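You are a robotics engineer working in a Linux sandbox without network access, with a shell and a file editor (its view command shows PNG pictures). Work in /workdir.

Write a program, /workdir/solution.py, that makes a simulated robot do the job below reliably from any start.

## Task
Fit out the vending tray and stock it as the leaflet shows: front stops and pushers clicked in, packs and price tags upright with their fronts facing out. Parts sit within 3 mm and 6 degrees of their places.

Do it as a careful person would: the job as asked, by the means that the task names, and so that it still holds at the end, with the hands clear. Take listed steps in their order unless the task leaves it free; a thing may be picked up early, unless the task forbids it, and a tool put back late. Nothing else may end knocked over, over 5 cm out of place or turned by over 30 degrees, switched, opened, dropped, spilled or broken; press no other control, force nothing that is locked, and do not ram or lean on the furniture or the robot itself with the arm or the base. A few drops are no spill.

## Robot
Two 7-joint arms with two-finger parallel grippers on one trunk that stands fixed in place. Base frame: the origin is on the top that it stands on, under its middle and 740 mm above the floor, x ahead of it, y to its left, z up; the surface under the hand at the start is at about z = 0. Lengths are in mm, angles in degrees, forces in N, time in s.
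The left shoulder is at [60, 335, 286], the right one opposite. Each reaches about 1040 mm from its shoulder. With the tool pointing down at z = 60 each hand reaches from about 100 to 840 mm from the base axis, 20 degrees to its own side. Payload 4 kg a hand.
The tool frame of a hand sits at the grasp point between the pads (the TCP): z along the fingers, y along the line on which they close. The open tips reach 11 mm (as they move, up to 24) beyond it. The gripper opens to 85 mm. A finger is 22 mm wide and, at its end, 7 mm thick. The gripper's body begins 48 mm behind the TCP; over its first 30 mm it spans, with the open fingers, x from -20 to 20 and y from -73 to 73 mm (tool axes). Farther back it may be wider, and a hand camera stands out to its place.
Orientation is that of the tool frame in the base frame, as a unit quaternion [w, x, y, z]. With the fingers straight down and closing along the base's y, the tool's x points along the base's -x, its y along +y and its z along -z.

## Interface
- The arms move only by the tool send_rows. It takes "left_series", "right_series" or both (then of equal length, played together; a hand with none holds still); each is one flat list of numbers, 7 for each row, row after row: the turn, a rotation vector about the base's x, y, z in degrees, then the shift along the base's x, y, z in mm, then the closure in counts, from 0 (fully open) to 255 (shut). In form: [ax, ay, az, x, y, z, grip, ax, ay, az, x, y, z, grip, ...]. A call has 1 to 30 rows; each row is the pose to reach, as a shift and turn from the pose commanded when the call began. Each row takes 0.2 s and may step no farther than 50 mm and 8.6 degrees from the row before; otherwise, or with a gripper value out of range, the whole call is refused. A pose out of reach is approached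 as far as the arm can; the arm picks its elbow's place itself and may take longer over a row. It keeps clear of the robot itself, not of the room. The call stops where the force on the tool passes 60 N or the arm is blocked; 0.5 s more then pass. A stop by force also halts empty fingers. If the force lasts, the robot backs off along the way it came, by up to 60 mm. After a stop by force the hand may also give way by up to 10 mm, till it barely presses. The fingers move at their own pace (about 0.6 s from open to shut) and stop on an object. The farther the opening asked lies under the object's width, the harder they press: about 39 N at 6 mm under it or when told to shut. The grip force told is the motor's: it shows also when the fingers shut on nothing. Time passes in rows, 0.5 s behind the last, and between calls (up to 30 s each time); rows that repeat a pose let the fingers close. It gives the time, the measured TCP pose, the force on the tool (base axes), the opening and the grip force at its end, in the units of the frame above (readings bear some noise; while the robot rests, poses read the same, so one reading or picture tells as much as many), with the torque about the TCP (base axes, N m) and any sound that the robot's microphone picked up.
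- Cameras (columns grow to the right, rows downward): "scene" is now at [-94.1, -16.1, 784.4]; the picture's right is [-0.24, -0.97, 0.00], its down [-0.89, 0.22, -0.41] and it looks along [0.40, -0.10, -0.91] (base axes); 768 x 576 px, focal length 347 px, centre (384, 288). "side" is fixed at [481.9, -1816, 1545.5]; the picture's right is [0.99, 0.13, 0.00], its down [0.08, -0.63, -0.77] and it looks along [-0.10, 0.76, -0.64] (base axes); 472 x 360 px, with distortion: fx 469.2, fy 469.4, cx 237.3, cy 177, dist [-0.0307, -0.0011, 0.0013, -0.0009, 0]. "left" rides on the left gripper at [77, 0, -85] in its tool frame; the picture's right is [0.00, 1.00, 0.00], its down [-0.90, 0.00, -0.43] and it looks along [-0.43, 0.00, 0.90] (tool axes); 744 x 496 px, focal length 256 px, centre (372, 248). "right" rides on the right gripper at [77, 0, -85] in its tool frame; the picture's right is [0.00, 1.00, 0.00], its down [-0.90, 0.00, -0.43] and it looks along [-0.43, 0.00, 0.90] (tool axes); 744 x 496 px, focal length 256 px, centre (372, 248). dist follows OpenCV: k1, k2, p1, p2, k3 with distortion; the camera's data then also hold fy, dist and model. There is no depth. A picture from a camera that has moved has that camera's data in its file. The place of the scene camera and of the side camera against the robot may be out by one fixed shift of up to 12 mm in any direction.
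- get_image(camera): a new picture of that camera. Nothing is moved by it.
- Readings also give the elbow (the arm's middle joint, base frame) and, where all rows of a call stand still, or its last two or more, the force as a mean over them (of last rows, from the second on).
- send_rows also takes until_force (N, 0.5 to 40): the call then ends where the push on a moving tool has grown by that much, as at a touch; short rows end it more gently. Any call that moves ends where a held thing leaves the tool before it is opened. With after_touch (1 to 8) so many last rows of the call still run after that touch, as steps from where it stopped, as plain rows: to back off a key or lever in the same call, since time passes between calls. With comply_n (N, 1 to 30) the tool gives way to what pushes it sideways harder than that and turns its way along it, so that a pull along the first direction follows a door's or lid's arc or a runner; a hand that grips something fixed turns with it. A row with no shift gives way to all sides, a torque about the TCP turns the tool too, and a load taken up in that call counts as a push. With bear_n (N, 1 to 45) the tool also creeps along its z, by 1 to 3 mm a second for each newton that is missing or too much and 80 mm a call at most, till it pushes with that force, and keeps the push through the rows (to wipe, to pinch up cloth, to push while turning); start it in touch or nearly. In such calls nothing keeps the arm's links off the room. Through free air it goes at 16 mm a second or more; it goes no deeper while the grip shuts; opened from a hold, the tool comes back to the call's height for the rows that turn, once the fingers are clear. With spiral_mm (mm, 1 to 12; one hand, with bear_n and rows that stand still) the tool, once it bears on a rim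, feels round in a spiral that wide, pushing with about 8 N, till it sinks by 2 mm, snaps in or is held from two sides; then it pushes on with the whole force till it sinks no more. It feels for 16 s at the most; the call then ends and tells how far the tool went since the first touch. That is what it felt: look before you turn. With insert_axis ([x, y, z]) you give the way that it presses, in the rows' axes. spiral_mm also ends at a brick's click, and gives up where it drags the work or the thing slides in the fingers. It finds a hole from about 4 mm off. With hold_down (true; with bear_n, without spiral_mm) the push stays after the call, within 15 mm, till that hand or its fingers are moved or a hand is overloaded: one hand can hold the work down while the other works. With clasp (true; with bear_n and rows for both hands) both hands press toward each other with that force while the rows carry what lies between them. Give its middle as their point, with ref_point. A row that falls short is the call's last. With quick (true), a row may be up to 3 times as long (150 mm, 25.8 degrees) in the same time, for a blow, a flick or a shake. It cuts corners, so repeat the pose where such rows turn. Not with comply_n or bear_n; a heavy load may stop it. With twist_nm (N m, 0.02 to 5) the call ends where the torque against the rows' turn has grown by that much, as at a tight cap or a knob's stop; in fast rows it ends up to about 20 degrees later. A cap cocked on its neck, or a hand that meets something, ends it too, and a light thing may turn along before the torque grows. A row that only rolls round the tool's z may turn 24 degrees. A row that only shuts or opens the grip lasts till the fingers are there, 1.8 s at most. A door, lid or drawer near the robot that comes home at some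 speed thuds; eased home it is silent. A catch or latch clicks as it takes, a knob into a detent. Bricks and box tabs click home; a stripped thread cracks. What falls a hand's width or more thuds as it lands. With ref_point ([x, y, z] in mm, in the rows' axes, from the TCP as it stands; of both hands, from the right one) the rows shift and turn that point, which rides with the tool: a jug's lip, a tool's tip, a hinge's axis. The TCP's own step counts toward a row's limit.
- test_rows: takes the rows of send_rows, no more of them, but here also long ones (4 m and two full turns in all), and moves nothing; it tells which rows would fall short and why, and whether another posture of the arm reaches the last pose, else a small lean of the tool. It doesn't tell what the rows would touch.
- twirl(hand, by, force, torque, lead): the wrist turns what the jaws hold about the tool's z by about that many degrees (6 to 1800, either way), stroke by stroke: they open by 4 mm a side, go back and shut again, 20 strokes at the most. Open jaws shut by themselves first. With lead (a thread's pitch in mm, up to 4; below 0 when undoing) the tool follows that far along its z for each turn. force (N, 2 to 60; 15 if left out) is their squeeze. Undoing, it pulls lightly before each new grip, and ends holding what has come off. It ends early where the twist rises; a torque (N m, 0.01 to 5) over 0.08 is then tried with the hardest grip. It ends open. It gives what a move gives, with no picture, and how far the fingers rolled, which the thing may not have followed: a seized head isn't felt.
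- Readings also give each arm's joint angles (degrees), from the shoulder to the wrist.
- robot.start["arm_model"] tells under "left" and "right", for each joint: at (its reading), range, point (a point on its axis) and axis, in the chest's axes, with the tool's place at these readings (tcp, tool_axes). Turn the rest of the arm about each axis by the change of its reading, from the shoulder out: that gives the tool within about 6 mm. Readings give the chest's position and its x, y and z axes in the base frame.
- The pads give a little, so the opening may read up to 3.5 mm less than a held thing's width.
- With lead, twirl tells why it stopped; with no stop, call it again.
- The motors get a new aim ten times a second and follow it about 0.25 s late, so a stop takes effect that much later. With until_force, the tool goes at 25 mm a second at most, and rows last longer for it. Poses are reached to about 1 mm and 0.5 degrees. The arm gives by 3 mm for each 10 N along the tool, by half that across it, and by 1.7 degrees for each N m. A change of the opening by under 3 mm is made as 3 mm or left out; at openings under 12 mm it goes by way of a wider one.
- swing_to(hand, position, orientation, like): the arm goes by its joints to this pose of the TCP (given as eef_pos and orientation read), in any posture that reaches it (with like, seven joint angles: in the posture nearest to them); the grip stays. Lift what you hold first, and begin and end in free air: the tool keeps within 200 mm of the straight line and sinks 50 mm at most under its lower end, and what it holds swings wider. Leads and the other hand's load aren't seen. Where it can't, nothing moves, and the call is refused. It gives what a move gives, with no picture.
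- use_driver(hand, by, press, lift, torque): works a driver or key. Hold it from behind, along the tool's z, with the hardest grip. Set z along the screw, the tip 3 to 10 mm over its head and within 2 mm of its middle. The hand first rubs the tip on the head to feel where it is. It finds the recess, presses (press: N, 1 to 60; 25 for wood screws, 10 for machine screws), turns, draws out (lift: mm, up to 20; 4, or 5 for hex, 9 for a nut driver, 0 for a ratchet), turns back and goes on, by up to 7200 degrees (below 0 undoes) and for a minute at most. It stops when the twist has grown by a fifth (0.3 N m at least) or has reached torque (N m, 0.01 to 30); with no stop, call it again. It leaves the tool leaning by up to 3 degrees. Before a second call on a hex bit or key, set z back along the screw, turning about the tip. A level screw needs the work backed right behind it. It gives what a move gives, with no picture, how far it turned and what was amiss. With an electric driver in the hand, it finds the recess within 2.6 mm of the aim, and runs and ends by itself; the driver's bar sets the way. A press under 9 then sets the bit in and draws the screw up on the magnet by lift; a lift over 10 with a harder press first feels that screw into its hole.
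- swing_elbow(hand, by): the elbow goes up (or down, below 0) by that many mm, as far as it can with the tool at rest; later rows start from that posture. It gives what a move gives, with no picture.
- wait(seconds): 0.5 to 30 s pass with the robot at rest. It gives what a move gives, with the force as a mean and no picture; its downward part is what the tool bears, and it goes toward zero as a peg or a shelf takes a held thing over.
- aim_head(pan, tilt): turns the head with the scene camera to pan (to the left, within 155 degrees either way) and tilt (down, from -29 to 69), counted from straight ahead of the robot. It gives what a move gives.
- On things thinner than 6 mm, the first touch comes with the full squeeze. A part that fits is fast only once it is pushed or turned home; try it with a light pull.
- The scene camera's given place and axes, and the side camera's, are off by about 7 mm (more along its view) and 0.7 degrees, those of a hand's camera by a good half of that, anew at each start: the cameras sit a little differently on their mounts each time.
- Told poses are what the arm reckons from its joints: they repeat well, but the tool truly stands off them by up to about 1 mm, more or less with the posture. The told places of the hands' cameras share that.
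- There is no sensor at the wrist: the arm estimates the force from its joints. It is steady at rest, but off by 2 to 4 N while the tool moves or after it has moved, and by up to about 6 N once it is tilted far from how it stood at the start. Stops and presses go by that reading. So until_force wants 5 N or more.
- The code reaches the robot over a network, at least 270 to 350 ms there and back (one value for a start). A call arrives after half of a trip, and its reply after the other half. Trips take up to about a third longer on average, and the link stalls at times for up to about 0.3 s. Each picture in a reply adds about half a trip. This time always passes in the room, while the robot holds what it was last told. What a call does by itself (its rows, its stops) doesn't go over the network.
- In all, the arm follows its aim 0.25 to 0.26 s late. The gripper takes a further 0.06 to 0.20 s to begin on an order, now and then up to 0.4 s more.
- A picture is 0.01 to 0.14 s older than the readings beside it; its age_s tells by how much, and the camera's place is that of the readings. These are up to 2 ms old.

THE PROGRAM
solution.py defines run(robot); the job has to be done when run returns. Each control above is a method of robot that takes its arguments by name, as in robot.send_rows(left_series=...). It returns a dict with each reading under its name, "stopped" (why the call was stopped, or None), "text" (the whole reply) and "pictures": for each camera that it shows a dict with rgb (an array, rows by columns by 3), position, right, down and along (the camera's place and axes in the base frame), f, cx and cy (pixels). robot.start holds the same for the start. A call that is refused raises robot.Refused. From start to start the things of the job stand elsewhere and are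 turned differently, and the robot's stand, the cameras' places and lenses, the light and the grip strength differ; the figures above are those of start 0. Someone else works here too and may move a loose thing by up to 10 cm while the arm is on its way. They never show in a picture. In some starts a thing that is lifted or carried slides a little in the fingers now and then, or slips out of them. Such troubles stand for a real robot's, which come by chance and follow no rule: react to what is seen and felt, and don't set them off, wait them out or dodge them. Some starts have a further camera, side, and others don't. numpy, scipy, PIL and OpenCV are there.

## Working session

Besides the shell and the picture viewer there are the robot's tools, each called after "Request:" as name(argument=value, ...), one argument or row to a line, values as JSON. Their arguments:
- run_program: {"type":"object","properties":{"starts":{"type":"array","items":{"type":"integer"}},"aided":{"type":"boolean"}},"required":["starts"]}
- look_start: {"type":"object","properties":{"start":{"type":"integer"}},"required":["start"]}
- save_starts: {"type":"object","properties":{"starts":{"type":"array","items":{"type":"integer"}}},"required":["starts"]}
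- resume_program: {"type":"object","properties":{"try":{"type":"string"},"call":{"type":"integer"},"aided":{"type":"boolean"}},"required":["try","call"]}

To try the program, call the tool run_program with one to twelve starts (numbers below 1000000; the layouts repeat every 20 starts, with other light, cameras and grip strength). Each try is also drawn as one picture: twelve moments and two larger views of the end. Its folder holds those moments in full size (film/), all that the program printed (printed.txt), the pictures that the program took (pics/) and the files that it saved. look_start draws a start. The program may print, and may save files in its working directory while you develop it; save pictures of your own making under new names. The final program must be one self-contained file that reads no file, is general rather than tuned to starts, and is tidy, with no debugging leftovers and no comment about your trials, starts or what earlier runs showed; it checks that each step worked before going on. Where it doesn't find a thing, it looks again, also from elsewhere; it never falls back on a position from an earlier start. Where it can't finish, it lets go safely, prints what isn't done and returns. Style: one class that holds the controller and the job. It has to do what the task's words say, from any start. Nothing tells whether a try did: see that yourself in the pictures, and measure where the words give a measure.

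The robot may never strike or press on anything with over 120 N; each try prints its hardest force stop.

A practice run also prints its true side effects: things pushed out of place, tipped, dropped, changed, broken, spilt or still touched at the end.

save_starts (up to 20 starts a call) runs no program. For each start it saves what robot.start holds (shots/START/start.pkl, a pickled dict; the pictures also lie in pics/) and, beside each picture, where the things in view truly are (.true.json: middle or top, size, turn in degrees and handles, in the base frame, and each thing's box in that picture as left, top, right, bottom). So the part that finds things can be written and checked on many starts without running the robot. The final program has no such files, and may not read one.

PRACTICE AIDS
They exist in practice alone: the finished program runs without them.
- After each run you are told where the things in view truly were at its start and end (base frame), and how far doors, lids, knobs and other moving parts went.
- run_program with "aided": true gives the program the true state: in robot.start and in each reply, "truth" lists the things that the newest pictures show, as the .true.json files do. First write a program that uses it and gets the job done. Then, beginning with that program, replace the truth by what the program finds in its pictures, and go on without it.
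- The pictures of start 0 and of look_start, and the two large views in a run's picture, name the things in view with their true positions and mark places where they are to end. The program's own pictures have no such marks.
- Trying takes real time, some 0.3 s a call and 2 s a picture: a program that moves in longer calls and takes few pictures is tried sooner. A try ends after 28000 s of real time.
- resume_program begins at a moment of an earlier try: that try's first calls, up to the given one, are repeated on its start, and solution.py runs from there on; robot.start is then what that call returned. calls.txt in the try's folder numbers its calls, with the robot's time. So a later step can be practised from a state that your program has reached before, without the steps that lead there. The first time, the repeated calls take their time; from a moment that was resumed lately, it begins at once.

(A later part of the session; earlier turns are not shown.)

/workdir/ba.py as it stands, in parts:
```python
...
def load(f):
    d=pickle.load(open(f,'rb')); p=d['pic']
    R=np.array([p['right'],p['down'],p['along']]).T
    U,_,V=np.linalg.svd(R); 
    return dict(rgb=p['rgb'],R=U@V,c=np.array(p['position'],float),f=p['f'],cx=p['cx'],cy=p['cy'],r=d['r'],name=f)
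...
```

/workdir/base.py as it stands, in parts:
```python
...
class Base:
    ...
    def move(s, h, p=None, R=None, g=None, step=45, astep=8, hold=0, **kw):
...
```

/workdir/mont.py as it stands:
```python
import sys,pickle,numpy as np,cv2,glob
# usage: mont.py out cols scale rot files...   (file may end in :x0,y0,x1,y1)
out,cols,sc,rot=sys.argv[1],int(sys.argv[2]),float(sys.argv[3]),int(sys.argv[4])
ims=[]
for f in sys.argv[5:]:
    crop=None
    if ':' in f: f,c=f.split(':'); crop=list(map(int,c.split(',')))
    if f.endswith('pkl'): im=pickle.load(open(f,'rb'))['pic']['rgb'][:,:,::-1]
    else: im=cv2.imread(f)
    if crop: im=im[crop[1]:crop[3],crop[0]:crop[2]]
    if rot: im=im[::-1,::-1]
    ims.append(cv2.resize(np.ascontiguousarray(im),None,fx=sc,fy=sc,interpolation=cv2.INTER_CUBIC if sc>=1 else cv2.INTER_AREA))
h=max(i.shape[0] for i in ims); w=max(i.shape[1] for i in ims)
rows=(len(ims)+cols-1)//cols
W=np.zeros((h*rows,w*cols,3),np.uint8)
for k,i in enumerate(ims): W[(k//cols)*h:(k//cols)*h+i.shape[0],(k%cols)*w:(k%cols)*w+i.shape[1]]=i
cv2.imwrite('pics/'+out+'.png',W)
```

Request:
run_program(
  starts=[1],
)

```text
start 1: the program ran to its end; ended at 264 s after 142 calls; force stops 3, the hardest at 70 N; side effects: none; picture: runs/005_start1/film.png
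truly, at the start (base frame, mm): lane divider middle [395.0, 319.0, 24.0], turned -80.0 degrees; lane divider middle [398.0, 277.0, 24.0], turned -90.0 degrees; lane divider middle [397.0, 243.0, 24.0], turned -90.0 degrees; lane divider middle [408.0, 181.0, 20.0], turned -97.0 degrees; price tag middle [463.0, -75.0, 20.0], turned -90.0 degrees; small battery pack middle [286.0, -227.0, 37.0], turned 103.0 degrees; small battery pack middle [181.0, -234.0, 37.0], turned -127.0 degrees; price tag middle [463.0, 75.0, 20.0], turned -90.0 degrees; wall charger pack middle [503.0, -381.0, 53.0], turned 72.0 degrees; price tag middle [463.0, 0.0, 20.0], turned -90.0 degrees; data cable pack middle [375.0, -210.0, 37.0], turned -121.0 degrees; data cable pack middle [438.0, -198.0, 37.0], turned -66.0 degrees; front stop middle [155.0, 184.0, 15.0], turned -62.0 degrees; lane pusher middle [372.0, 377.0, 25.0], turned -64.0 degrees; front stop middle [282.0, 230.0, 15.0], turned -101.0 degrees; lane pusher middle [526.0, 346.0, 25.0], turned -118.0 degrees
truly, at the end (base frame, mm): lane divider middle [395.0, 319.0, 24.0], turned -80.0 degrees; lane divider middle [327.0, 100.0, 32.0], turned -90.0 degrees; lane divider middle [397.0, 243.0, 24.0], turned -90.0 degrees; lane divider middle [408.0, 181.0, 20.0], turned -97.0 degrees; price tag middle [463.0, -75.0, 20.0], turned -90.0 degrees; small battery pack middle [286.0, -227.0, 37.0], turned 103.0 degrees; small battery pack middle [181.0, -234.0, 37.0], turned -127.0 degrees; price tag middle [463.0, 75.0, 20.0], turned -90.0 degrees; wall charger pack middle [503.0, -381.0, 53.0], turned 72.0 degrees; price tag middle [463.0, 0.0, 20.0], turned -90.0 degrees; data cable pack middle [375.0, -210.0, 37.0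], turned -121.0 degrees; data cable pack middle [312.0, -69.0, 49.0], turned -90.0 degrees; front stop middle [155.0, 184.0, 15.0], turned -62.0 degrees; lane pusher middle [331.0, 69.0, 37.0], turned -90.0 degrees; front stop middle [263.0, 70.0, 28.0], turned -89.0 degrees; lane pusher middle [526.0, 346.0, 25.0], turned -118.0 degrees
ol passed its limit at 69 N (the readings are from after the stop); the commanded pose is now the measured one']
STOP left stopped in row 4 (left hand): the force on the tool changed by as much as was asked; the commanded pose now lies on the row's line, as far along as the tool got
touch 203.0 [462.0, 74.4, 29.1] [2.2, -0.2, -2.2] [-0.13, 0.04, 0.21] 11.2 42.7 ['stops so far: 3, the hardest at 70 N', "stopped in row 4 (left hand): the force on the tool changed by as much as was asked; the commanded pose now lies on the row's line, as far along as the tool got"]
bear 8 205.5 [462.0, 74.4, 29.1] [0.6, 2.0, 5.8] [-0.62, 0.44, -0.12] 11.2 42.5 ['stops so far: 3, the hardest at 70 N']
after 206.7 [462.1, 74.4, 29.0] [0.7, 0.3, 7.0] [0.71, 0.4, 0.23] 11.2 43.1 ['stops so far: 3, the hardest at 70 N']
open 208.6 [462.0, 74.4, 28.9] [1.1, -0.1, -1.6] [0.07, 0.17, 0.12] 16.0 0.1 ['stops so far: 3, the hardest at 70 N']
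off left 4.827007354458869 [462.   74.4  73.9] [462.   75.5  69.2]
off 211.4 [462.0, 75.5, 69.2] [-0.7, -1.6, -2.7] [0.1, -0.18, 0.04] 16.0 0.1 ['stops so far: 3, the hardest at 70 N']
off left 4.302324952859785 [462.   74.4 150. ] [461.9  75.7 145.9]
off left 4.746577714522325 [380. 380. 250.] [380.4 381.1 245.4]
pack at 223.5 [380.4, 380.9, 245.5] [-0.3, -1.8, -1.6] [0.27, -0.08, -0.06] 16.0 0.1 ['stops so far: 3, the hardest at 70 N']
shut 225.7 [380.4, 380.9, 245.5] [-0.3, -1.9, -1.6] [0.26, -0.07, -0.06] 16.0 0.0 ['stops so far: 3, the hardest at 70 N']
lift 227.6 [380.4, 380.9, 245.4] [-0.4, -1.8, -1.7] [0.27, -0.09, -0.06] 16.0 0.1 ['stops so far: 3, the hardest at 70 N']
over 231.6 [380.4, 380.9, 245.4] [-0.3, -1.8, -1.8] [0.26, -0.06, -0.06] 16.0 0.1 ['stops so far: 3, the hardest at 70 N']
off right 3.2893768406797097 [312.3 -70.   84. ] [312.6 -69.3  87.2]
touch 236.4 [380.4, 380.9, 245.5] [-0.3, -1.9, -1.7] [0.27, -0.07, -0.06] 16.0 0.1 ['stops so far: 3, the hardest at 70 N']
after 237.7 [380.4, 380.9, 245.5] [-0.4, -1.9, -1.7] [0.29, -0.1, -0.07] 16.0 0.2 ['stops so far: 3, the hardest at 70 N']
off right 3.2310988842807054 [312.3 -70.   84. ] [312.5 -69.6  87.2]
open 239.6 [380.4, 380.9, 245.5] [-0.4, -1.9, -1.8] [0.29, -0.09, -0.07] 16.0 0.0 ['stops so far: 3, the hardest at 70 N']
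off right 3.023243291566173 [312.5 -69.6 132.2] [311.6 -70.3 129.4]
off 241.7 [380.4, 380.9, 245.4] [-0.5, -2.0, -1.7] [0.27, -0.11, -0.06] 16.0 0.0 ['stops so far: 3, the hardest at 70 N']
off right 3.3852621759621613 [300.  70.  90.] [298.9  69.9  86.8]
```

```bash
cd /workdir; cat runs/005_start1/printed.txt | sed 's/\.0,/,/g' | cut -c1-260 | grep -v "^up\|^pre"
```

```text
STOP left stopped in row 15 (left hand): the force on the tool changed by as much as was asked; the commanded pose now lies on the row's line, as far along as the tool got
touch 310 0 34.5 [310, 34.3, 35.7] [-0.2, -1.3, -1.2] [0.17, -0.05, -0.08] 0.0 32.9 ["stopped in row 15 (left hand): the force on the tool changed by as much as was asked; the commanded pose now lies on the row's line, as far along as the tool got"]
STOP left stopped in row 18 (left hand): the force on the tool changed by as much as was asked; the commanded pose now lies on the row's line, as far along as the tool got
touch 310 40 43.3 [310.4, 35.6, 34.9] [-1.6, -1.9, -1.9] [0.28, -0.18, 0.03] 40.0 0.4 ["stopped in row 18 (left hand): the force on the tool changed by as much as was asked; the commanded pose now lies on the row's line, as far along as the tool got"]
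STOP left stopped in row 12 (left hand): the force on the tool changed by as much as was asked; the commanded pose now lies on the row's line, as far along as the tool got
touch 180 0 51.2 [179.4, 0.1, 23.9] [-0.7, 1.1, -1.0] [-0.09, -0.12, 0.02] 0.0 34.3 ["stopped in row 12 (left hand): the force on the tool changed by as much as was asked; the commanded pose now lies on the row's line, as far along as the tool got"]
STOP left stopped in row 12 (left hand): the force on the tool changed by as much as was asked; the commanded pose now lies on the row's line, as far along as the tool got
touch 180 12 58.9 [180.1, 0, 24.3] [1, -1.3, -2.1] [0.15, 0.2, 0.2] 12.0 0.4 ["stopped in row 12 (left hand): the force on the tool changed by as much as was asked; the commanded pose now lies on the row's line, as far along as the tool got"]
STOP left stopped in row 18 (left hand): the force on the tool changed by as much as was asked; the commanded pose now lies on the row's line, as far along as the tool got
touch 180 40 67.8 [180.1, 0.2, 22.6] [0.9, -1.9, -2.5] [0.2, 0.03, 0.18] 40.0 0.1 ["stopped in row 18 (left hand): the force on the tool changed by as much as was asked; the commanded pose now lies on the row's line, as far along as the tool got"]
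STOP left stopped in row 19 (left hand): the force on the tool changed by as much as was asked; the commanded pose now lies on the row's line, as far along as the tool got
touch 180 60 76.8 [179.2, -0.4, 19.1] [-1, -1.5, -0.9] [0.1, -0.01, 0.12] 60.0 0.0 ["stopped in row 19 (left hand): the force on the tool changed by as much as was asked; the commanded pose now lies on the row's line, as far along as the tool got"]
off left 10.936178491593848 [180.   0.  16.] [184.2  -1.4  26. ]
STOP left stopped in row 5 (left hand): the force on the tool changed by as much as was asked; the commanded pose now lies on the row's line, as far along as the tool got
touch 180 85 83.5 [183.9, -1.5, 26.3] [-1.9, -0.4, 1.4] [0.08, -0.31, 0.26] 85.2 0.2 ["stopped in row 5 (left hand): the force on the tool changed by as much as was asked; the commanded pose now lies on the row's line, as far along as the tool got"]
div at 92.3 [397.9, 277.1, 49.0] [-0.3, 0.9, -1.9] [-0.05, -0.08, 0.28] 16.0 0.1 []
shut 93.7 [397.9, 277.1, 49.2] [-0.3, 0.8, -1.8] [-0.05, -0.13, 0.29] 4.0 38.5 []
lift 95.8 [397.7, 277.3, 149.5] [0.2, -0.1, -2.5] [-0.09, 0.02, -0.06] 4.0 38.2 []
over 100.3 [325.9, 100.5, 79.3] [0, -0.5, -1.8] [0.08, -0.06, 0.18] 4.0 38.8 []
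STOP left stopped in row 17 (left hand): the force on the tool changed by as much as was asked; the commanded pose now lies on the row's line, as far along as the tool got
touch 105.2 [326.6, 99.9, 57.1] [2.6, 0.7, -0.8] [-0.06, 0.35, 0.04] 4.0 39.1 ["stopped in row 17 (left hand): the force on the tool changed by as much as was asked; the commanded pose now lies on the row's line, as far along as the tool got"]
bear 10 107.7 [326.7, 99.8, 57.0] [2, 3.3, 12.3] [-0.01, 0.8, -0.22] 4.0 38.7 []
after 109.0 [326.6, 99.8, 56.9] [2, 2, 6.0] [-0.09, -0.05, -0.03] 4.0 38.7 []
open 110.9 [326.7, 99.8, 56.8] [2, 0.7, -1.7] [-0.19, 0.31, 0.01] 16.0 0.1 []
off left 4.517742799230605 [326.7  99.8 101.8] [326.3  99.8  97.3]
off 112.9 [326.3, 99.8, 97.3] [-0.1, 1.1, -1.5] [-0.18, -0.03, 0.02] 16.0 0.1 []
off left 4.9000000000000075 [326.7  99.8 150. ] [325.8 100.2 145.2]
off left 4.481164494373743 [287.39894951 228.95055053 150.        ] [287.  229.7 145.6]
off left 4.275601193797924 [287.39894951 228.95055053  75.        ] [286.6 229.   70.8]
off left 4.32436179544351 [287.39894951 228.95055053  40.        ] [286.6 229.6  35.8]
stop at 121.9 [286.6, 229.6, 35.8] [-1.4, -1.5, -2.1] [0.21, -0.3, -0.04] 16.0 0.1 []
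off left 4.096403927142262 [287.39894951 228.95055053  40.        ] [286.8 229.6  36. ]
shut 123.2 [286.8, 229.6, 36.0] [-1.3, -1.4, -2.0] [0.2, -0.31, -0.05] 2.8 37.7 []
off left 3.9699931155607815 [287.39894951 228.95055053 150.        ] [286.9 229.5 146.1]
lift 125.4 [286.9, 229.5, 146.1] [0.1, 0.2, -2.0] [-0.03, 0.08, 0.09] 2.8 38.0 []
off left 4.037325847637275 [267.1  70.  150. ] [266.1  70.3 146.1]
off left 4.739198244429114 [267.1  70.   74. ] [266.   70.3  69.4]
over 129.9 [266, 70.3, 69.4] [1.3, 0.2, -2.2] [-0.12, 0.11, 0.22] 2.8 38.0 []
STOP left stopped in row 8 (left hand): the force on the tool changed by as much as was asked; the commanded pose now lies on the row's line, as far along as the tool got
touch 133.0 [266.6, 70.4, 61.9] [0.6, -0.1, -1.8] [0.04, 0.09, 0.02] 2.8 37.7 ["stopped in row 8 (left hand): the force on the tool changed by as much as was asked; the commanded pose now lies on the row's line, as far along as the tool got"]
bear 10 135.5 [267.7, 69.9, 61.6] [0.6, 2.4, 11.0] [-0.15, -0.05, 0.14] 2.8 37.4 []
bear 20 137.9 [268.2, 70, 61.5] [0, 2.2, 20.3] [0.17, 0.15, 0.08] 3.2 37.7 []
bear 30 140.4 [268.3, 69.9, 61.3] [1.4, 4.7, 33.0] [0.4, 0.41, 0.03] 3.2 37.1 []
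bear 45 142.9 [268.5, 69.5, 59.1] [-0.7, 5, 43.7] [0.07, 0.53, 0.13] 3.6 38.1 []
after 144.2 [268.4, 69.4, 58.8] [-0.7, 4.6, 43.4] [0.05, 0.51, 0.13] 3.6 37.8 []
off left 4.037325847637249 [266.6  70.4  61.9] [268.7  69.4  58.6]
open 146.2 [268.7, 69.4, 58.6] [-0.8, 0.2, -1.7] [-0.11, -0.04, -0.02] 16.0 0.1 []
off left 16.816955729263242 [268.7  69.4 103.6] [266.4  70.8  87. ]
off 148.2 [266.4, 70.8, 87.0] [-0.5, -0.2, -1.2] [0, -0.02, -0.01] 16.0 0.1 []
off left 15.990309565483726 [268.7  69.4 150. ] [266.5  70.5 134.2]
off left 16.959677438010246 [362.56266251 372.39710296 150.        ] [360.3 374.3 133.3]
off left 17.049334289444854 [362.56266251 372.39710296  93.        ] [360.5 373.3  76.1]
off left 15.654217317961086 [362.56266251 372.39710296  58.        ] [360.8 373.7  42.5]
push at 156.8 [360.8, 373.7, 42.5] [0.4, -0.1, 1.6] [0.09, -0.16, 0.24] 16.0 0.3 []
off left 13.375383558807817 [362.56266251 372.39710296  58.        ] [356.4 371.1  46.2]
shut 158.0 [356.4, 371.1, 46.2] [-7.3, -5.8, 15.1] [0.23, 0.1, -0.09] 11.2 42.8 []
off left 16.635705209043916 [362.56266251 372.39710296 150.        ] [360.6 373.2 133.5]
lift 160.1 [360.6, 373.2, 133.5] [1.3, 0.2, -2.2] [-0.01, 0.23, 0.11] 10.8 42.8 []
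off left 16.837161280928576 [329.5  70.  150. ] [328.5  70.5 133.2]
off left 16.7776637229383 [329.5  70.   92. ] [327.2  70.8  75.4]
over 166.3 [327.2, 70.8, 75.4] [1.5, -1, -2.4] [0.08, 0.29, 0.11] 10.8 42.5 []
STOP left stopped in row 13 (left hand): the force on the tool changed by as much as was asked; the commanded pose now lies on the row's line, as far along as the tool got
touch 170.3 [326.9, 70.4, 59.0] [0.3, 0.8, -0.3] [-0.09, -0.02, 0.16] 10.8 42.6 ["stopped in row 13 (left hand): the force on the tool changed by as much as was asked; the commanded pose now lies on the row's line, as far along as the tool got"]
bear 10 172.8 [326.8, 70.4, 58.9] [-4.4, 1.8, 13.7] [0.02, -0.01, 0.26] 10.8 42.7 []
bear 20 175.2 [326.5, 70.4, 58.7] [-6, 2.9, 21.7] [-0.06, -0.03, 0.2] 10.8 42.8 []
bear 30 177.7 [326.4, 70.4, 58.6] [-7.6, 3.9, 29.1] [0.04, -0.1, 0.19] 10.8 42.5 []
bear 45 180.2 [324.9, 70.5, 57.2] [-12.6, 5.9, 44.3] [-0.03, -0.34, 0.14] 11.2 42.7 []
after 181.4 [324.9, 70.5, 57.1] [-12.6, 5.9, 44.2] [-0.01, -0.31, 0.16] 11.2 43.2 []
open 183.8 [325, 70.9, 58.7] [0.3, 0.8, -0.8] [0, 0.1, -0.06] 16.4 0.0 []
off left 20.607280266934794 [325.   70.9 103.7] [327.9  71.2  83.3]
off 185.8 [327.9, 71.2, 83.3] [1, 0.4, -1.1] [-0.13, 0.31, -0.03] 16.4 0.0 []
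off left 20.152419209613516 [325.   70.9 150. ] [327.4  71.5 130. ]
off left 19.66367208839692 [463.  75. 150.] [465.5  74.6 130.5]
off left 19.981241202688086 [463.  75.  82.] [464.8  75.   62.1]
off left 18.78137375167216 [463.  75.  47.] [464.7  74.6  28.3]
tag at 194.4 [464.7, 74.6, 28.3] [-0.9, 1.8, 0.3] [-0.29, 0.17, 0.06] 16.8 0.6 []
off left 18.502162035827055 [463.  75.  47.] [463.2  74.8  28.5]
shut 195.8 [463.2, 74.8, 28.5] [-2.9, 2, 2.7] [0.17, 0.14, -0.19] 10.8 43.1 []
STOP left stopped in row 4 (left hand): the force on the tool passed its limit at 68 N (the readings are from after the stop); the commanded pose is now the measured one
lift 197.4 [463.4, 74.8, 28.7] [-0.3, 0.6, -3.4] [-0.19, -0.43, 0.4] 10.8 42.9 ['stops so far: 1, the hardest at 68 N', 'stopped in row 4 (left hand): the force on the tool passed its limit at 68 N (the readings are from after the stop); the commanded pose is 
STOP left stopped in row 2 (left hand): the force on the tool passed its limit at 70 N (the readings are from after the stop); the commanded pose is now the measured one
STOP left stopped in row 4 (left hand): the force on the tool passed its limit at 69 N (the readings are from after the stop); the commanded pose is now the measured one
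over 200.7 [462.1, 74.3, 29.1] [3.2, -0.5, -0.4] [0, 0.68, -0.08] 11.2 42.9 ['stops so far: 3, the hardest at 70 N', 'stopped in row 4 (left hand): the force on the tool passed its limit at 69 N (the readings are from after the stop); the commanded pose is now
STOP left stopped in row 4 (left hand): the force on the tool changed by as much as was asked; the commanded pose now lies on the row's line, as far along as the tool got
touch 203.0 [462, 74.4, 29.1] [2.2, -0.2, -2.2] [-0.13, 0.04, 0.21] 11.2 42.7 ['stops so far: 3, the hardest at 70 N', "stopped in row 4 (left hand): the force on the tool changed by as much as was asked; the commanded pose now lies on the row's line, as far a
bear 8 205.5 [462, 74.4, 29.1] [0.6, 2, 5.8] [-0.62, 0.44, -0.12] 11.2 42.5 ['stops so far: 3, the hardest at 70 N']
after 206.7 [462.1, 74.4, 29.0] [0.7, 0.3, 7.0] [0.71, 0.4, 0.23] 11.2 43.1 ['stops so far: 3, the hardest at 70 N']
open 208.6 [462, 74.4, 28.9] [1.1, -0.1, -1.6] [0.07, 0.17, 0.12] 16.0 0.1 ['stops so far: 3, the hardest at 70 N']
off left 4.827007354458869 [462.   74.4  73.9] [462.   75.5  69.2]
off 211.4 [462, 75.5, 69.2] [-0.7, -1.6, -2.7] [0.1, -0.18, 0.04] 16.0 0.1 ['stops so far: 3, the hardest at 70 N']
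off left 4.302324952859785 [462.   74.4 150. ] [461.9  75.7 145.9]
off left 4.746577714522325 [380. 380. 250.] [380.4 381.1 245.4]
pack at 223.5 [380.4, 380.9, 245.5] [-0.3, -1.8, -1.6] [0.27, -0.08, -0.06] 16.0 0.1 ['stops so far: 3, the hardest at 70 N']
shut 225.7 [380.4, 380.9, 245.5] [-0.3, -1.9, -1.6] [0.26, -0.07, -0.06] 16.0 0.0 ['stops so far: 3, the hardest at 70 N']
lift 227.6 [380.4, 380.9, 245.4] [-0.4, -1.8, -1.7] [0.27, -0.09, -0.06] 16.0 0.1 ['stops so far: 3, the hardest at 70 N']
over 231.6 [380.4, 380.9, 245.4] [-0.3, -1.8, -1.8] [0.26, -0.06, -0.06] 16.0 0.1 ['stops so far: 3, the hardest at 70 N']
off right 3.2893768406797097 [312.3 -70.   84. ] [312.6 -69.3  87.2]
touch 236.4 [380.4, 380.9, 245.5] [-0.3, -1.9, -1.7] [0.27, -0.07, -0.06] 16.0 0.1 ['stops so far: 3, the hardest at 70 N']
after 237.7 [380.4, 380.9, 245.5] [-0.4, -1.9, -1.7] [0.29, -0.1, -0.07] 16.0 0.2 ['stops so far: 3, the hardest at 70 N']
off right 3.2310988842807054 [312.3 -70.   84. ] [312.5 -69.6  87.2]
open 239.6 [380.4, 380.9, 245.5] [-0.4, -1.9, -1.8] [0.29, -0.09, -0.07] 16.0 0.0 ['stops so far: 3, the hardest at 70 N']
off right 3.023243291566173 [312.5 -69.6 132.2] [311.6 -70.3 129.4]
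off 241.7 [380.4, 380.9, 245.4] [-0.5, -2, -1.7] [0.27, -0.11, -0.06] 16.0 0.0 ['stops so far: 3, the hardest at 70 N']
off right 3.3852621759621613 [300.  70.  90.] [298.9  69.9  86.8]
```

```bash
cd /workdir
R=runs/005_start1; ls -l --time-style=full-iso $R/snap_cal0.pkl $R/snap_calr4.pkl $R/film.png $R/solution.py $R/pics/000_left.png | awk '{print $7,$9}'; python3 mont.py a 4 1.5 1 $(for i in div_hov div_held div_over div_done stop_hov stop_held stop_over stop_done push_held push_done pack_held pack_done; do echo $R/snap_$i.pkl:247,110,497,340; done); python3 mont.py b 2 2.2 1 $R/snap_cal3.pkl:200,150,540,400 $R/snap_cal4.pkl:200,200,540,450
```

```text
00:00:00.000000000 runs/005_start1/film.png
00:00:00.000000000 runs/005_start1/pics/000_left.png
03:17:28.817693744 runs/005_start1/snap_cal0.pkl
03:25:14.753724377 runs/005_start1/snap_calr4.pkl
03:17:17.810382211 runs/005_start1/solution.py
```

View /workdir/pics/a.png

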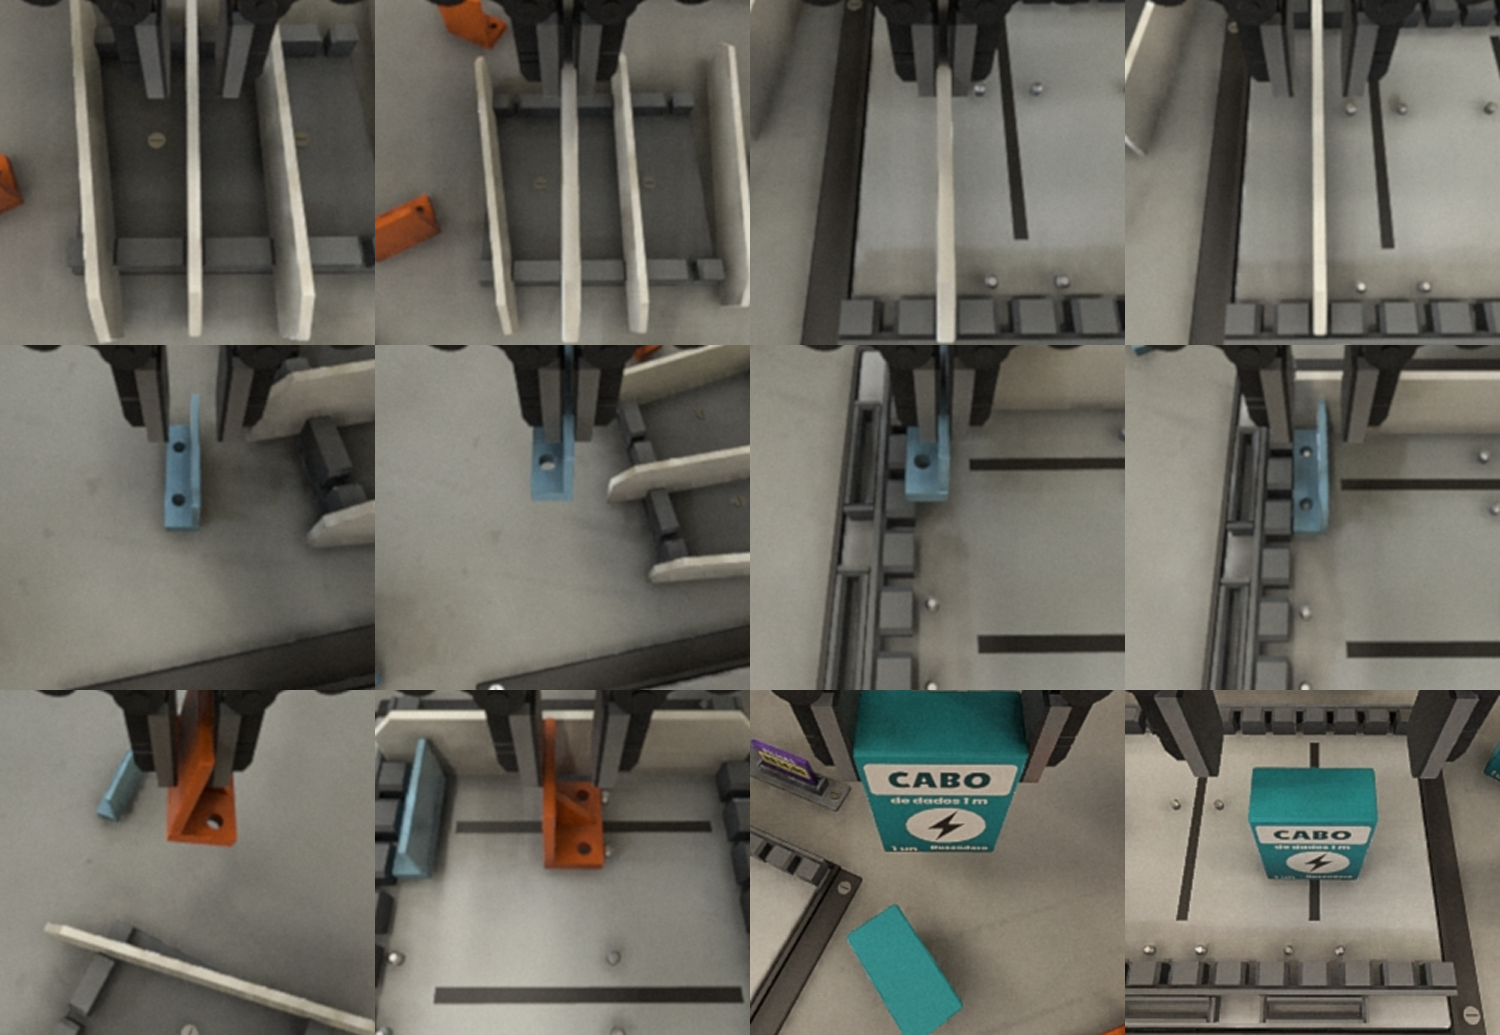

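```bash
mkdir -p /workdir/src; cd /workdir; cat > src/a_geom.py <<'E'
"""Fits out the vending tray and stocks it as the leaflet shows.

Lengths are in mm and angles in degrees; a pose is a 4 x 4 matrix. A part's frame has its origin in
the middle of its underside, x along the lanes (its front faces -x) and z up. The tray's frame lies
on the table under the middle of the three stripes.
"""
import itertools
from types import SimpleNamespace as Record

import cv2
import numpy as np
from scipy.ndimage import map_coordinates
from scipy.optimize import least_squares
from scipy.spatial import ConvexHull
from scipy.spatial.transform import Rotation

SIDE = {"left": 1, "right": -1}
OTHER = {"left": "right", "right": "left"}
X, Y, Z = np.eye(3)


# ---------------------------------------------------------------- poses

def turn(axis, degrees):
    """Pose (or stack of poses) that turns about the x, y or z axis."""
    angle = np.radians(np.asarray(degrees, float))
    i, j = {"x": (1, 2), "y": (2, 0), "z": (0, 1)}[axis]
    pose = np.tile(np.eye(4), angle.shape + (1, 1))
    pose[..., i, i] = pose[..., j, j] = np.cos(angle)
    pose[..., j, i] = np.sin(angle)
    pose[..., i, j] = -np.sin(angle)
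    return pose


def shift(x=0.0, y=0.0, z=0.0):
    pose = np.eye(4)
    pose[:3, 3] = x, y, z
    return pose


def small_move(move):
    """Pose from a shift and a rotation vector."""
    pose = shift(*move[:3])
    pose[:3, :3] = cv2.Rodrigues(np.radians(np.asarray(move[3:6], float)))[0]
    return pose


def inverse(pose):
    return np.linalg.inv(pose)


def apply(pose, points):
    return np.asarray(points, float) @ pose[:3, :3].T + pose[:3, 3]


def unit(vectors):
    return vectors / (np.linalg.norm(vectors, axis=-1, keepdims=True) + 1e-12)


def wrap(degrees):
    return (degrees + 180.0) % 360.0 - 180.0


def turn_between(a, b):
    """Rotation vector, about the base's axes, that takes pose a to pose b."""
    return Rotation.from_matrix(b[:3, :3] @ a[:3, :3].T).as_rotvec(degrees=True)


def apart(a, b):
    """Distance and angle between two poses."""
    return np.linalg.norm(a[:3, 3] - b[:3, 3]), np.linalg.norm(turn_between(a, b))


def between(a, b, share):
    pose = small_move(np.r_[0, 0, 0, share * turn_between(a, b)]) @ a
    pose[:3, 3] = a[:3, 3] + share * (b[:3, 3] - a[:3, 3])
    return pose


def raised(pose, height):
    return shift(z=height) @ pose


def pointing_down(x, y, z, yaw=0.0):
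    """Tool pose with the fingers straight down; at yaw 0 the hand camera looks forward."""
    return shift(x, y, z) @ turn("z", yaw) @ turn("y", 180)


# ---------------------------------------------------------------- arm

UPPER_ARM, FOREARM, HAND_LENGTH = 421.0, 314.5, 309.5
SWIVELS = np.arange(-60.0, 61.0, 10.0)


def euler_zyz(pose):
    return (np.degrees(np.arctan2(pose[..., 1, 2], pose[..., 0, 2])),
            np.degrees(np.arccos(np.clip(pose[..., 2, 2], -1, 1))),
            np.degrees(np.arctan2(pose[..., 2, 1], -pose[..., 2, 0])))


def arm_postures(shoulder, side, tool, swivel):
    """Joint angles, elbow and wrist for tool poses; swivel leans the elbow outward from upright."""
    wrist = tool[..., :3, 3] - HAND_LENGTH * tool[..., :3, 2]
    line = wrist - shoulder
    span = np.linalg.norm(line, axis=-1)
    at_shoulder, at_wrist = (
        np.degrees(np.arccos(np.clip((a * a + span ** 2 - b * b) / (2 * a * span), -1, 1)))
        for a, b in ((UPPER_ARM, FOREARM), (FOREARM, UPPER_ARM)))
    plane = (turn("z", np.degrees(np.arctan2(line[..., 1], line[..., 0])))
             @ turn("y", -np.degrees(np.arcsin(line[..., 2] / span))) @ turn("x", -side * swivel))
    upper = plane @ turn("y", 90 - at_shoulder)
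    j1, j2, j3 = euler_zyz(upper)
    back = np.where(np.abs(j3) > 90, 180.0, 0.0)
    j1, j2, j3 = wrap(j1 + back), np.where(back > 0, -j2, j2), wrap(j3 + back)
    j5, j6, j7 = euler_zyz(np.swapaxes(plane @ turn("y", 90 + at_wrist), -1, -2) @ tool)
    joints = np.stack(np.broadcast_arrays(
        -side * j1, j2, side * j3, at_shoulder + at_wrist, side * j5, j6, side * wrap(j7 + 180)), -1)
    elbow = shoulder + UPPER_ARM * upper[..., :3, 2]
    return joints, elbow, np.broadcast_to(wrist, elbow.shape)


def strain(joints, swivel):
    """How awkward postures are; infinite where a joint is at or near its end."""
    room = np.stack([170 - np.abs(joints[..., 0]), 115 - np.abs(joints[..., 1]),
                     2 * (141 - joints[..., 3]), joints[..., 3] - 20, 160 - np.abs(joints[..., 4]),
                     2 * (111 - joints[..., 5]), 2 * (joints[..., 5] - 12),
                     168 - np.abs(joints[..., 6])], -1)
    cost = ((swivel - 10) / 45) ** 2 + np.sum(np.clip(1 - room / 25, 0, 1) ** 2, -1)
    return np.where(room.min(-1) > 0, cost, np.inf)
E
python3 - <<'E'
import pickle,glob,sys
exec(open('/workdir/src/a_geom.py').read())
def tool(r,h):
    q=r[h+'_orientation']; T=shift(*r[h+'_eef_pos']); T[:3,:3]=Rotation.from_quat(q,scalar_first=True).as_matrix(); return T
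M={'left':[],'right':[]}
for run,h,names in (('004_start4','right','t0 t1 t2 t7 t10 t16'),('005_start1','left','cal0 cal1 cal2 cal3 cal4 div_hov stop_hov push_hov')):
  for n in names.split():
    d=pickle.load(open(f'/workdir/runs/{run}/snap_{n}.pkl','rb')); r=d['r']; T=tool(r,h); s=SIDE[h]
    sw=np.arange(-90,90.,1)
    J,E,W=arm_postures(np.array([60,s*335,286.]),s,T,sw)
    k=np.argmin(np.linalg.norm(E-r[h+'_elbow'],axis=1))
    p=d['pic']; C=shift(*p['position']); C[:3,:3]=np.array([p['right'],p['down'],p['along']]).T
    m=inverse(T)@C
    print(n,sw[k],np.round(J[k]),r[h+'_joint angles'],np.round(E[k]-r[h+'_elbow']),np.round(m[:3,3],1),np.round(m[:3,2],4))
E
```

```text
t0 14.0 [ 27.  39. -21.  82.   3.  72. 134.] [27.0, 38.9, -20.2, 81.9, 2.4, 71.9, 135.0] [-1.  0. -0.] [ 78.1   0.4 -85. ] [-4.296e-01  8.000e-04  9.029e-01]
t1 -18.0 [ 94.  25.  42. 113.  -6.  40. -52.] [96.9, 23.7, 45.9, 114.8, -7.5, 39.6, -49.1] [ 1. -2. -1.] [ 78.3   1.  -84.7] [-0.4304 -0.0024  0.9027]
t2 -44.0 [  87.   50.   59.   79.  -30.   81. -119.] [88.6, 49.5, 61.5, 81.8, -30.1, 81.0, -116.9] [ 1. -4. -1.] [ 78.3   0.3 -85. ] [-4.320e-01  4.000e-04  9.019e-01]
t7 6.0 [ 63.  31. -11. 124.  54.  31.  59.] [64.4, 30.6, -9.3, 124.0, 53.1, 30.0, 60.1] [ 0. -2. -1.] [ 77.9   0.5 -84.9] [-4.290e-01 -2.000e-04  9.033e-01]
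t10 -25.0 [ 86.  38.  42. 120. -76.  37. -78.] [86.4, 37.3, 43.5, 121.6, -75.7, 38.0, -76.7] [-2. -2. -2.] [ 78.1   0.6 -85. ] [-0.4312 -0.001   0.9023]
t16 -38.0 [ 106.   47.   56.  116.  -70.   31. -141.] [107.6, 45.3, 58.2, 118.1, -70.9, 32.0, -138.6] [-2. -2. -3.] [ 77.7   0.5 -84.7] [-0.4304  0.0012  0.9027]
cal0 21.0 [ 23.  31. -39.  99.  23.  58. 110.] [23.3, 31.4, -37.8, 98.9, 22.4, 57.4, 110.7] [-0. -0. -0.] [ 76.    0.4 -84.3] [-4.292e-01  6.000e-04  9.033e-01]
cal1 8.0 [ 39.  26. -17. 102.   9.  54.  31.] [39.2, 25.7, -15.8, 101.8, 8.3, 53.6, 31.7] [-1. -1. -1.] [ 75.8   0.2 -84.5] [-4.294e-01  4.000e-04  9.031e-01]
cal2 0.0 [ 54.  23.   0. 105.  -0.  52. -34.] [55.1, 22.5, 1.9, 105.7, -1.2, 51.8, -32.4] [-1.  0. -0.] [ 75.9   0.2 -84.5] [-4.328e-01  5.000e-04  9.015e-01]
cal3 9.0 [ 45.  33. -16. 114.  15.  35.  19.] [45.4, 33.5, -15.1, 113.8, 14.6, 34.6, 19.9] [-3. -0. -1.] [ 76.1   0.  -84.6] [-0.4308  0.0033  0.9024]
cal4 8.0 [ 50.  31. -15. 122.  16.  29.  13.] [49.7, 31.4, -14.0, 121.9, 15.3, 28.4, 14.7] [-3.  1. -1.] [ 76.1   0.1 -84.6] [-0.4308  0.0016  0.9025]
div_hov 36.0 [-32.  40. -61. 123.  50.  47. 119.] [-31.4, 41.2, -59.1, 122.3, 51.2, 46.9, 119.5] [ 1. -2.  3.] [ 76.1   0.4 -84.5] [-4.302e-01  6.000e-04  9.027e-01]
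stop_hov 14.0 [ -1.  24. -34. 140.  36.  23.  37.] [-1.3, 24.8, -32.1, 139.9, 35.4, 22.8, 39.2] [-0. -3.  1.] [ 75.8   0.1 -84.8] [-0.4287  0.0013  0.9035]
push_hov 13.0 [-29.  26. -29. 131.  27.  28.  43.] [-28.8, 26.8, -26.6, 130.4, 25.9, 27.7, 45.5] [2. 2. 0.] [ 76.3   0.1 -84.8] [-0.4321  0.0026  0.9019]
```

```bash
cd /workdir
cat > e5.py <<'E'
import pickle
def run(robot):
    st=[robot.start]; out={'start':robot.start,'views':[]}
    def tool(h):
        r=st[0]; T=shift(*r[h+'_eef_pos']); T[:3,:3]=Rotation.from_quat(r[h+'_orientation'],scalar_first=True).as_matrix(); return T
    S={h:np.array([60,SIDE[h]*335,286.]) for h in SIDE}
    def path(h,B):
        A=tool(h); t=np.linspace(0,1,25)
        P=np.array([between(A,B,u) for u in t])
        j=np.unwrap(arm_postures(S[h],SIDE[h],P,10.)[0][:,6],period=360); j+=360*round((st[0][h+'_joint angles'][6]-j[0])/360)
        extra=SIDE[h]*(wrap(j[-1])-j[-1])
        w=turn_between(A,B); ang=abs(-w[2]+extra)+np.linalg.norm(w[:2])
        n=int(max(2,np.ceil(max(ang/8,apart(A,B)[0]/45))))
        return [between(A,B,u)@turn('z',extra*u) for u in np.arange(1,n+1)/n]
    def go(goals):
        P={h:path(h,B) for h,B in goals.items()}; n=max(map(len,P.values()))
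        for h in P: P[h]+= [P[h][-1]]*(n-len(P[h])+1)
        for k in range(0,n+1,20):
            kw={}
            for h in P:
                A=tool(h); kw[h+'_series']=[float(x) for T in P[h][k:k+20] for x in (*turn_between(A,T),*(T[:3,3]-A[:3,3]),0)]
            st[0]=robot.send_rows(**kw)
        for h,B in goals.items():
            if apart(tool(h),B)[0]>3: print('off',h,apart(tool(h),B),st[0]['text'])
    def snap(h,name):
        out['views'].append(dict(name=name,hand=h,pic=robot.get_image(camera=h)['pictures'][h],r={k:v for k,v in st[0].items() if k not in('pictures',)}))
    tags=np.array([t['centre'] for t in robot.start['truth'] if t['name']=='price tag'])
    O=np.array([tags[0,0]-128.7,round(np.median(tags[:,1])/50)*50]); print(O,len(tags))
    def at(x,y,z,yaw): return pointing_down(O[0]+x,O[1]+y,z,yaw)@shift(-77,0,85)
    side=lambda s:[at(110,s*230,380,s*90),at(-110,s*230,380,s*90)]
    cal=lambda s:[at(50,s*30,230,s*165),at(-10,-s*40,200,s*90),at(-60,0,230,s*10)]
    L,R=side(1),side(-1)
    go({'left':L[0],'right':R[0]}); snap('left','s0'); snap('right','s0')
    go({'left':L[1],'right':R[1]}); snap('left','s1'); snap('right','s1')
    go({'right':pointing_down(330,-400,330,-90)})
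    for i,T in enumerate(cal(1)[::-1]): go({'left':T}); snap('left',f'c{i}')
    go({'left':pointing_down(330,400,330,90)})
    for i,T in enumerate(cal(-1)[::-1]): go({'right':T}); snap('right',f'c{i}')
    out['O']=O
    pickle.dump(out,open('survey.pkl','wb'))
E
cat src/a_geom.py e5.py > solution.py
```

```text
(no output)
```

Request:
run_program(
  starts=[2,3,10,14],
  aided=true,
)

```text
start 2: the program ran to its end; ended at 34 s after 20 calls; force stops 0; side effects: none; picture: runs/006_start2/film.png
truly, at the start (base frame, mm): lane divider middle [398.0, 211.0, 24.0], turned -90.0 degrees; lane divider middle [398.0, 177.0, 24.0], turned -90.0 degrees; lane divider middle [398.0, 143.0, 24.0], turned -90.0 degrees; lane divider middle [412.0, 69.0, 5.0], turned -90.0 degrees; price tag middle [463.0, -175.0, 20.0], turned -90.0 degrees; small battery pack middle [156.0, -217.0, 37.0], turned -53.0 degrees; small battery pack middle [197.0, -388.0, 37.0], turned -52.0 degrees; price tag middle [463.0, -25.0, 20.0], turned -90.0 degrees; wall charger pack middle [403.0, -480.0, 53.0], turned -79.0 degrees; price tag middle [463.0, -100.0, 20.0], turned -90.0 degrees; data cable pack middle [471.0, -294.0, 37.0], turned -149.0 degrees; data cable pack middle [390.0, -391.0, 37.0], turned 126.0 degrees; front stop middle [165.0, -2.0, 3.0], turned 11.0 degrees; lane pusher middle [344.0, 324.0, 25.0], turned -115.0 degrees; front stop middle [159.0, 74.0, 15.0], turned -78.0 degrees; lane pusher middle [500.0, 252.0, 25.0], turned -108.0 degrees
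truly, at the end (base frame, mm): lane divider middle [398.0, 211.0, 24.0], turned -90.0 degrees; lane divider middle [398.0, 177.0, 24.0], turned -90.0 degrees; lane divider middle [398.0, 143.0, 24.0], turned -90.0 degrees; lane divider middle [412.0, 69.0, 5.0], turned -90.0 degrees; price tag middle [463.0, -175.0, 20.0], turned -90.0 degrees; small battery pack middle [156.0, -217.0, 37.0], turned -53.0 degrees; small battery pack middle [197.0, -388.0, 37.0], turned -52.0 degrees; price tag middle [463.0, -25.0, 20.0], turned -90.0 degrees; wall charger pack middle [403.0, -480.0, 53.0], turned -79.0 degrees; price tag middle [463.0, -100.0, 20.0], turned -90.0 degrees; data cable pack middle [471.0, -294.0, 37.0], turned -149.0 degrees; data cable pack middle [390.0, -391.0, 37.0], turned 126.0 degrees; front stop middle [165.0, -2.0, 3.0], turned 11.0 degrees; lane pusher middle [344.0, 324.0, 25.0], turned -115.0 degrees; front stop middle [159.0, 74.0, 15.0], turned -78.0 degrees; lane pusher middle [500.0, 252.0, 25.0], turned -108.0 degrees
[ 334.3 -100. ] 3

start 3: the program ran to its end; ended at 35 s after 20 calls; force stops 0; side effects: none; picture: runs/006_start3/film.png
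truly, at the start (base frame, mm): lane divider middle [330.0, 193.0, 20.0], turned -87.0 degrees; lane divider middle [348.0, 127.0, 24.0], turned -90.0 degrees; lane divider middle [346.0, 22.0, 20.0], turned -91.0 degrees; lane divider middle [348.0, 59.0, 24.0], turned -90.0 degrees; price tag middle [413.0, -225.0, 20.0], turned -90.0 degrees; small battery pack middle [198.0, -377.0, 37.0], turned 170.0 degrees; small battery pack middle [143.0, -384.0, 37.0], turned -90.0 degrees; price tag middle [413.0, -75.0, 20.0], turned -90.0 degrees; wall charger pack middle [443.0, -496.0, 53.0], turned -80.0 degrees; price tag middle [413.0, -150.0, 20.0], turned -90.0 degrees; data cable pack middle [322.0, -377.0, 37.0], turned -110.0 degrees; data cable pack middle [226.0, -464.0, 37.0], turned -113.0 degrees; front stop middle [135.0, 31.0, 15.0], turned -85.0 degrees; lane pusher middle [290.0, 275.0, 25.0], turned -95.0 degrees; front stop middle [212.0, 98.0, 3.0], turned -1.0 degrees; lane pusher middle [380.0, 286.0, 25.0], turned -74.0 degrees
truly, at the end (base frame, mm): lane divider middle [330.0, 193.0, 20.0], turned -87.0 degrees; lane divider middle [348.0, 127.0, 24.0], turned -90.0 degrees; lane divider middle [346.0, 22.0, 20.0], turned -91.0 degrees; lane divider middle [348.0, 59.0, 24.0], turned -90.0 degrees; price tag middle [413.0, -225.0, 20.0], turned -90.0 degrees; small battery pack middle [198.0, -377.0, 37.0], turned 170.0 degrees; small battery pack middle [143.0, -384.0, 37.0], turned -90.0 degrees; price tag middle [413.0, -75.0, 20.0], turned -90.0 degrees; wall charger pack middle [443.0, -496.0, 53.0], turned -80.0 degrees; price tag middle [413.0, -150.0, 20.0], turned -90.0 degrees; data cable pack middle [322.0, -377.0, 37.0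], turned -110.0 degrees; data cable pack middle [226.0, -464.0, 37.0], turned -113.0 degrees; front stop middle [135.0, 31.0, 15.0], turned -85.0 degrees; lane pusher middle [290.0, 275.0, 25.0], turned -95.0 degrees; front stop middle [212.0, 98.0, 3.0], turned -1.0 degrees; lane pusher middle [380.0, 286.0, 25.0], turned -74.0 degrees
[ 284.3 -150. ] 3

start 10: the program ran to its end; ended at 36 s after 20 calls; force stops 0; side effects: none; picture: runs/006_start10/film.png
truly, at the start (base frame, mm): lane divider middle [348.0, 261.0, 24.0], turned -90.0 degrees; lane divider middle [348.0, 227.0, 24.0], turned -90.0 degrees; lane divider middle [348.0, 193.0, 24.0], turned -90.0 degrees; lane divider middle [348.0, 159.0, 24.0], turned -90.0 degrees; price tag middle [413.0, -125.0, 20.0], turned -90.0 degrees; small battery pack middle [108.0, -128.0, 37.0], turned -66.0 degrees; small battery pack middle [173.0, -340.0, 37.0], turned -77.0 degrees; price tag middle [413.0, 25.0, 20.0], turned -90.0 degrees; wall charger pack middle [403.0, -391.0, 53.0], turned -102.0 degrees; price tag middle [413.0, -50.0, 20.0], turned -90.0 degrees; data cable pack middle [276.0, -254.0, 37.0], turned -91.0 degrees; data cable pack middle [386.0, -309.0, 37.0], turned -68.0 degrees; front stop middle [251.0, 121.0, 4.0], turned -39.0 degrees; lane pusher middle [429.0, 345.0, 25.0], turned -79.0 degrees; front stop middle [178.0, 277.0, 15.0], turned -60.0 degrees; lane pusher middle [498.0, 270.0, 25.0], turned -96.0 degrees
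truly, at the end (base frame, mm): lane divider middle [348.0, 261.0, 24.0], turned -90.0 degrees; lane divider middle [348.0, 227.0, 24.0], turned -90.0 degrees; lane divider middle [348.0, 193.0, 24.0], turned -90.0 degrees; lane divider middle [348.0, 159.0, 24.0], turned -90.0 degrees; price tag middle [413.0, -125.0, 20.0], turned -90.0 degrees; small battery pack middle [108.0, -128.0, 37.0], turned -66.0 degrees; small battery pack middle [173.0, -340.0, 37.0], turned -77.0 degrees; price tag middle [413.0, 25.0, 20.0], turned -90.0 degrees; wall charger pack middle [403.0, -391.0, 53.0], turned -102.0 degrees; price tag middle [413.0, -50.0, 20.0], turned -90.0 degrees; data cable pack middle [276.0, -254.0, 37.0], turned -91.0 degrees; data cable pack middle [386.0, -309.0, 37.0], turned -68.0 degrees; front stop middle [251.0, 121.0, 4.0], turned -39.0 degrees; lane pusher middle [429.0, 345.0, 25.0], turned -79.0 degrees; front stop middle [178.0, 277.0, 15.0], turned -60.0 degrees; lane pusher middle [498.0, 270.0, 25.0], turned -96.0 degrees
[284.3 -50. ] 3

start 14: the program ran to its end; ended at 36 s after 20 calls; force stops 0; side effects: none; picture: runs/006_start14/film.png
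truly, at the start (base frame, mm): lane divider middle [298.0, 261.0, 24.0], turned -90.0 degrees; lane divider middle [298.0, 227.0, 24.0], turned -90.0 degrees; lane divider middle [298.0, 193.0, 24.0], turned -90.0 degrees; lane divider middle [275.0, 121.0, 20.0], turned -99.0 degrees; price tag middle [363.0, -125.0, 20.0], turned -90.0 degrees; small battery pack middle [63.0, -194.0, 37.0], turned -112.0 degrees; small battery pack middle [179.0, -306.0, 37.0], turned -73.0 degrees; price tag middle [363.0, 25.0, 20.0], turned -90.0 degrees; wall charger pack middle [397.0, -452.0, 53.0], turned -30.0 degrees; price tag middle [363.0, -50.0, 20.0], turned -90.0 degrees; data cable pack middle [260.0, -272.0, 37.0], turned -171.0 degrees; data cable pack middle [280.0, -394.0, 37.0], turned -72.0 degrees; front stop middle [147.0, 157.0, 3.0], turned -155.0 degrees; lane pusher middle [282.0, 361.0, 25.0], turned -86.0 degrees; front stop middle [39.0, 136.0, 15.0], turned -109.0 degrees; lane pusher middle [409.0, 335.0, 25.0], turned -75.0 degrees
truly, at the end (base frame, mm): lane divider middle [298.0, 261.0, 24.0], turned -90.0 degrees; lane divider middle [298.0, 227.0, 24.0], turned -90.0 degrees; lane divider middle [298.0, 193.0, 24.0], turned -90.0 degrees; lane divider middle [275.0, 121.0, 20.0], turned -99.0 degrees; price tag middle [363.0, -125.0, 20.0], turned -90.0 degrees; small battery pack middle [63.0, -194.0, 37.0], turned -112.0 degrees; small battery pack middle [179.0, -306.0, 37.0], turned -73.0 degrees; price tag middle [363.0, 25.0, 20.0], turned -90.0 degrees; wall charger pack middle [397.0, -452.0, 53.0], turned -30.0 degrees; price tag middle [363.0, -50.0, 20.0], turned -90.0 degrees; data cable pack middle [260.0, -272.0,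 37.0], turned -171.0 degrees; data cable pack middle [280.0, -394.0, 37.0], turned -72.0 degrees; front stop middle [147.0, 157.0, 3.0], turned -155.0 degrees; lane pusher middle [282.0, 361.0, 25.0], turned -86.0 degrees; front stop middle [39.0, 136.0, 15.0], turned -109.0 degrees; lane pusher middle [409.0, 335.0, 25.0], turned -75.0 degrees
[234.3 -50. ] 3
off right (np.float64(43.802967935974365), np.float64(0.1620813049629499)) clock: 8.9
left_eef_pos: [124.0, 256.7, 294.1]
left_orientation: [0.002, -0.706, 0.708, -0.002]
left_wrist_force: [0.3, 1.7, 0.6]
left_wrist_torque: [-0.23, 0.07, -0.07]
left_finger_gap: 85.2
left_finger_force: 0.1
left_joint angles: [30.7, -31.2, -6.9, 128.6, -3.5, 82.2, 53.9]
left_elbow: [-125.1, 446.0, 645.2]
right_eef_pos: [168.1, -356.5, 295.1]
right_orientation: [0.0, 0.708, 0.706, 0.0]
right_wrist_force: [1.2, -0.5, 1.0]
right_wrist_torque: [0.08, 0.07, -0.07]
right_finger_gap: 85.2
right_finger_force: 0.0
right_joint angles: [-28.7, -28.4, -6.4, 127.6, -3.0, 80.7, 113.5]
right_elbow: [-119.0, -238.0, 656.0]
right hand out of reach, approached as far as the arm can: row 5 (row 5: the arm would meet the robot's body; short by 44.0 mm and 0.0 degrees)
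left joints allow a turn about the tool's z of: [0.0, -80.0]
right joints allow a turn about the tool's z of: [0.0, -100.0]
chest position: [-0.0, 0.2, 285.7]
chest axes: [[1.0, 0.0, 0.0], [0.0, 1.0, 0.0], [0.0, 0.0, 1.0]]
head pan, tilt: [-3.8, 65.7]
```

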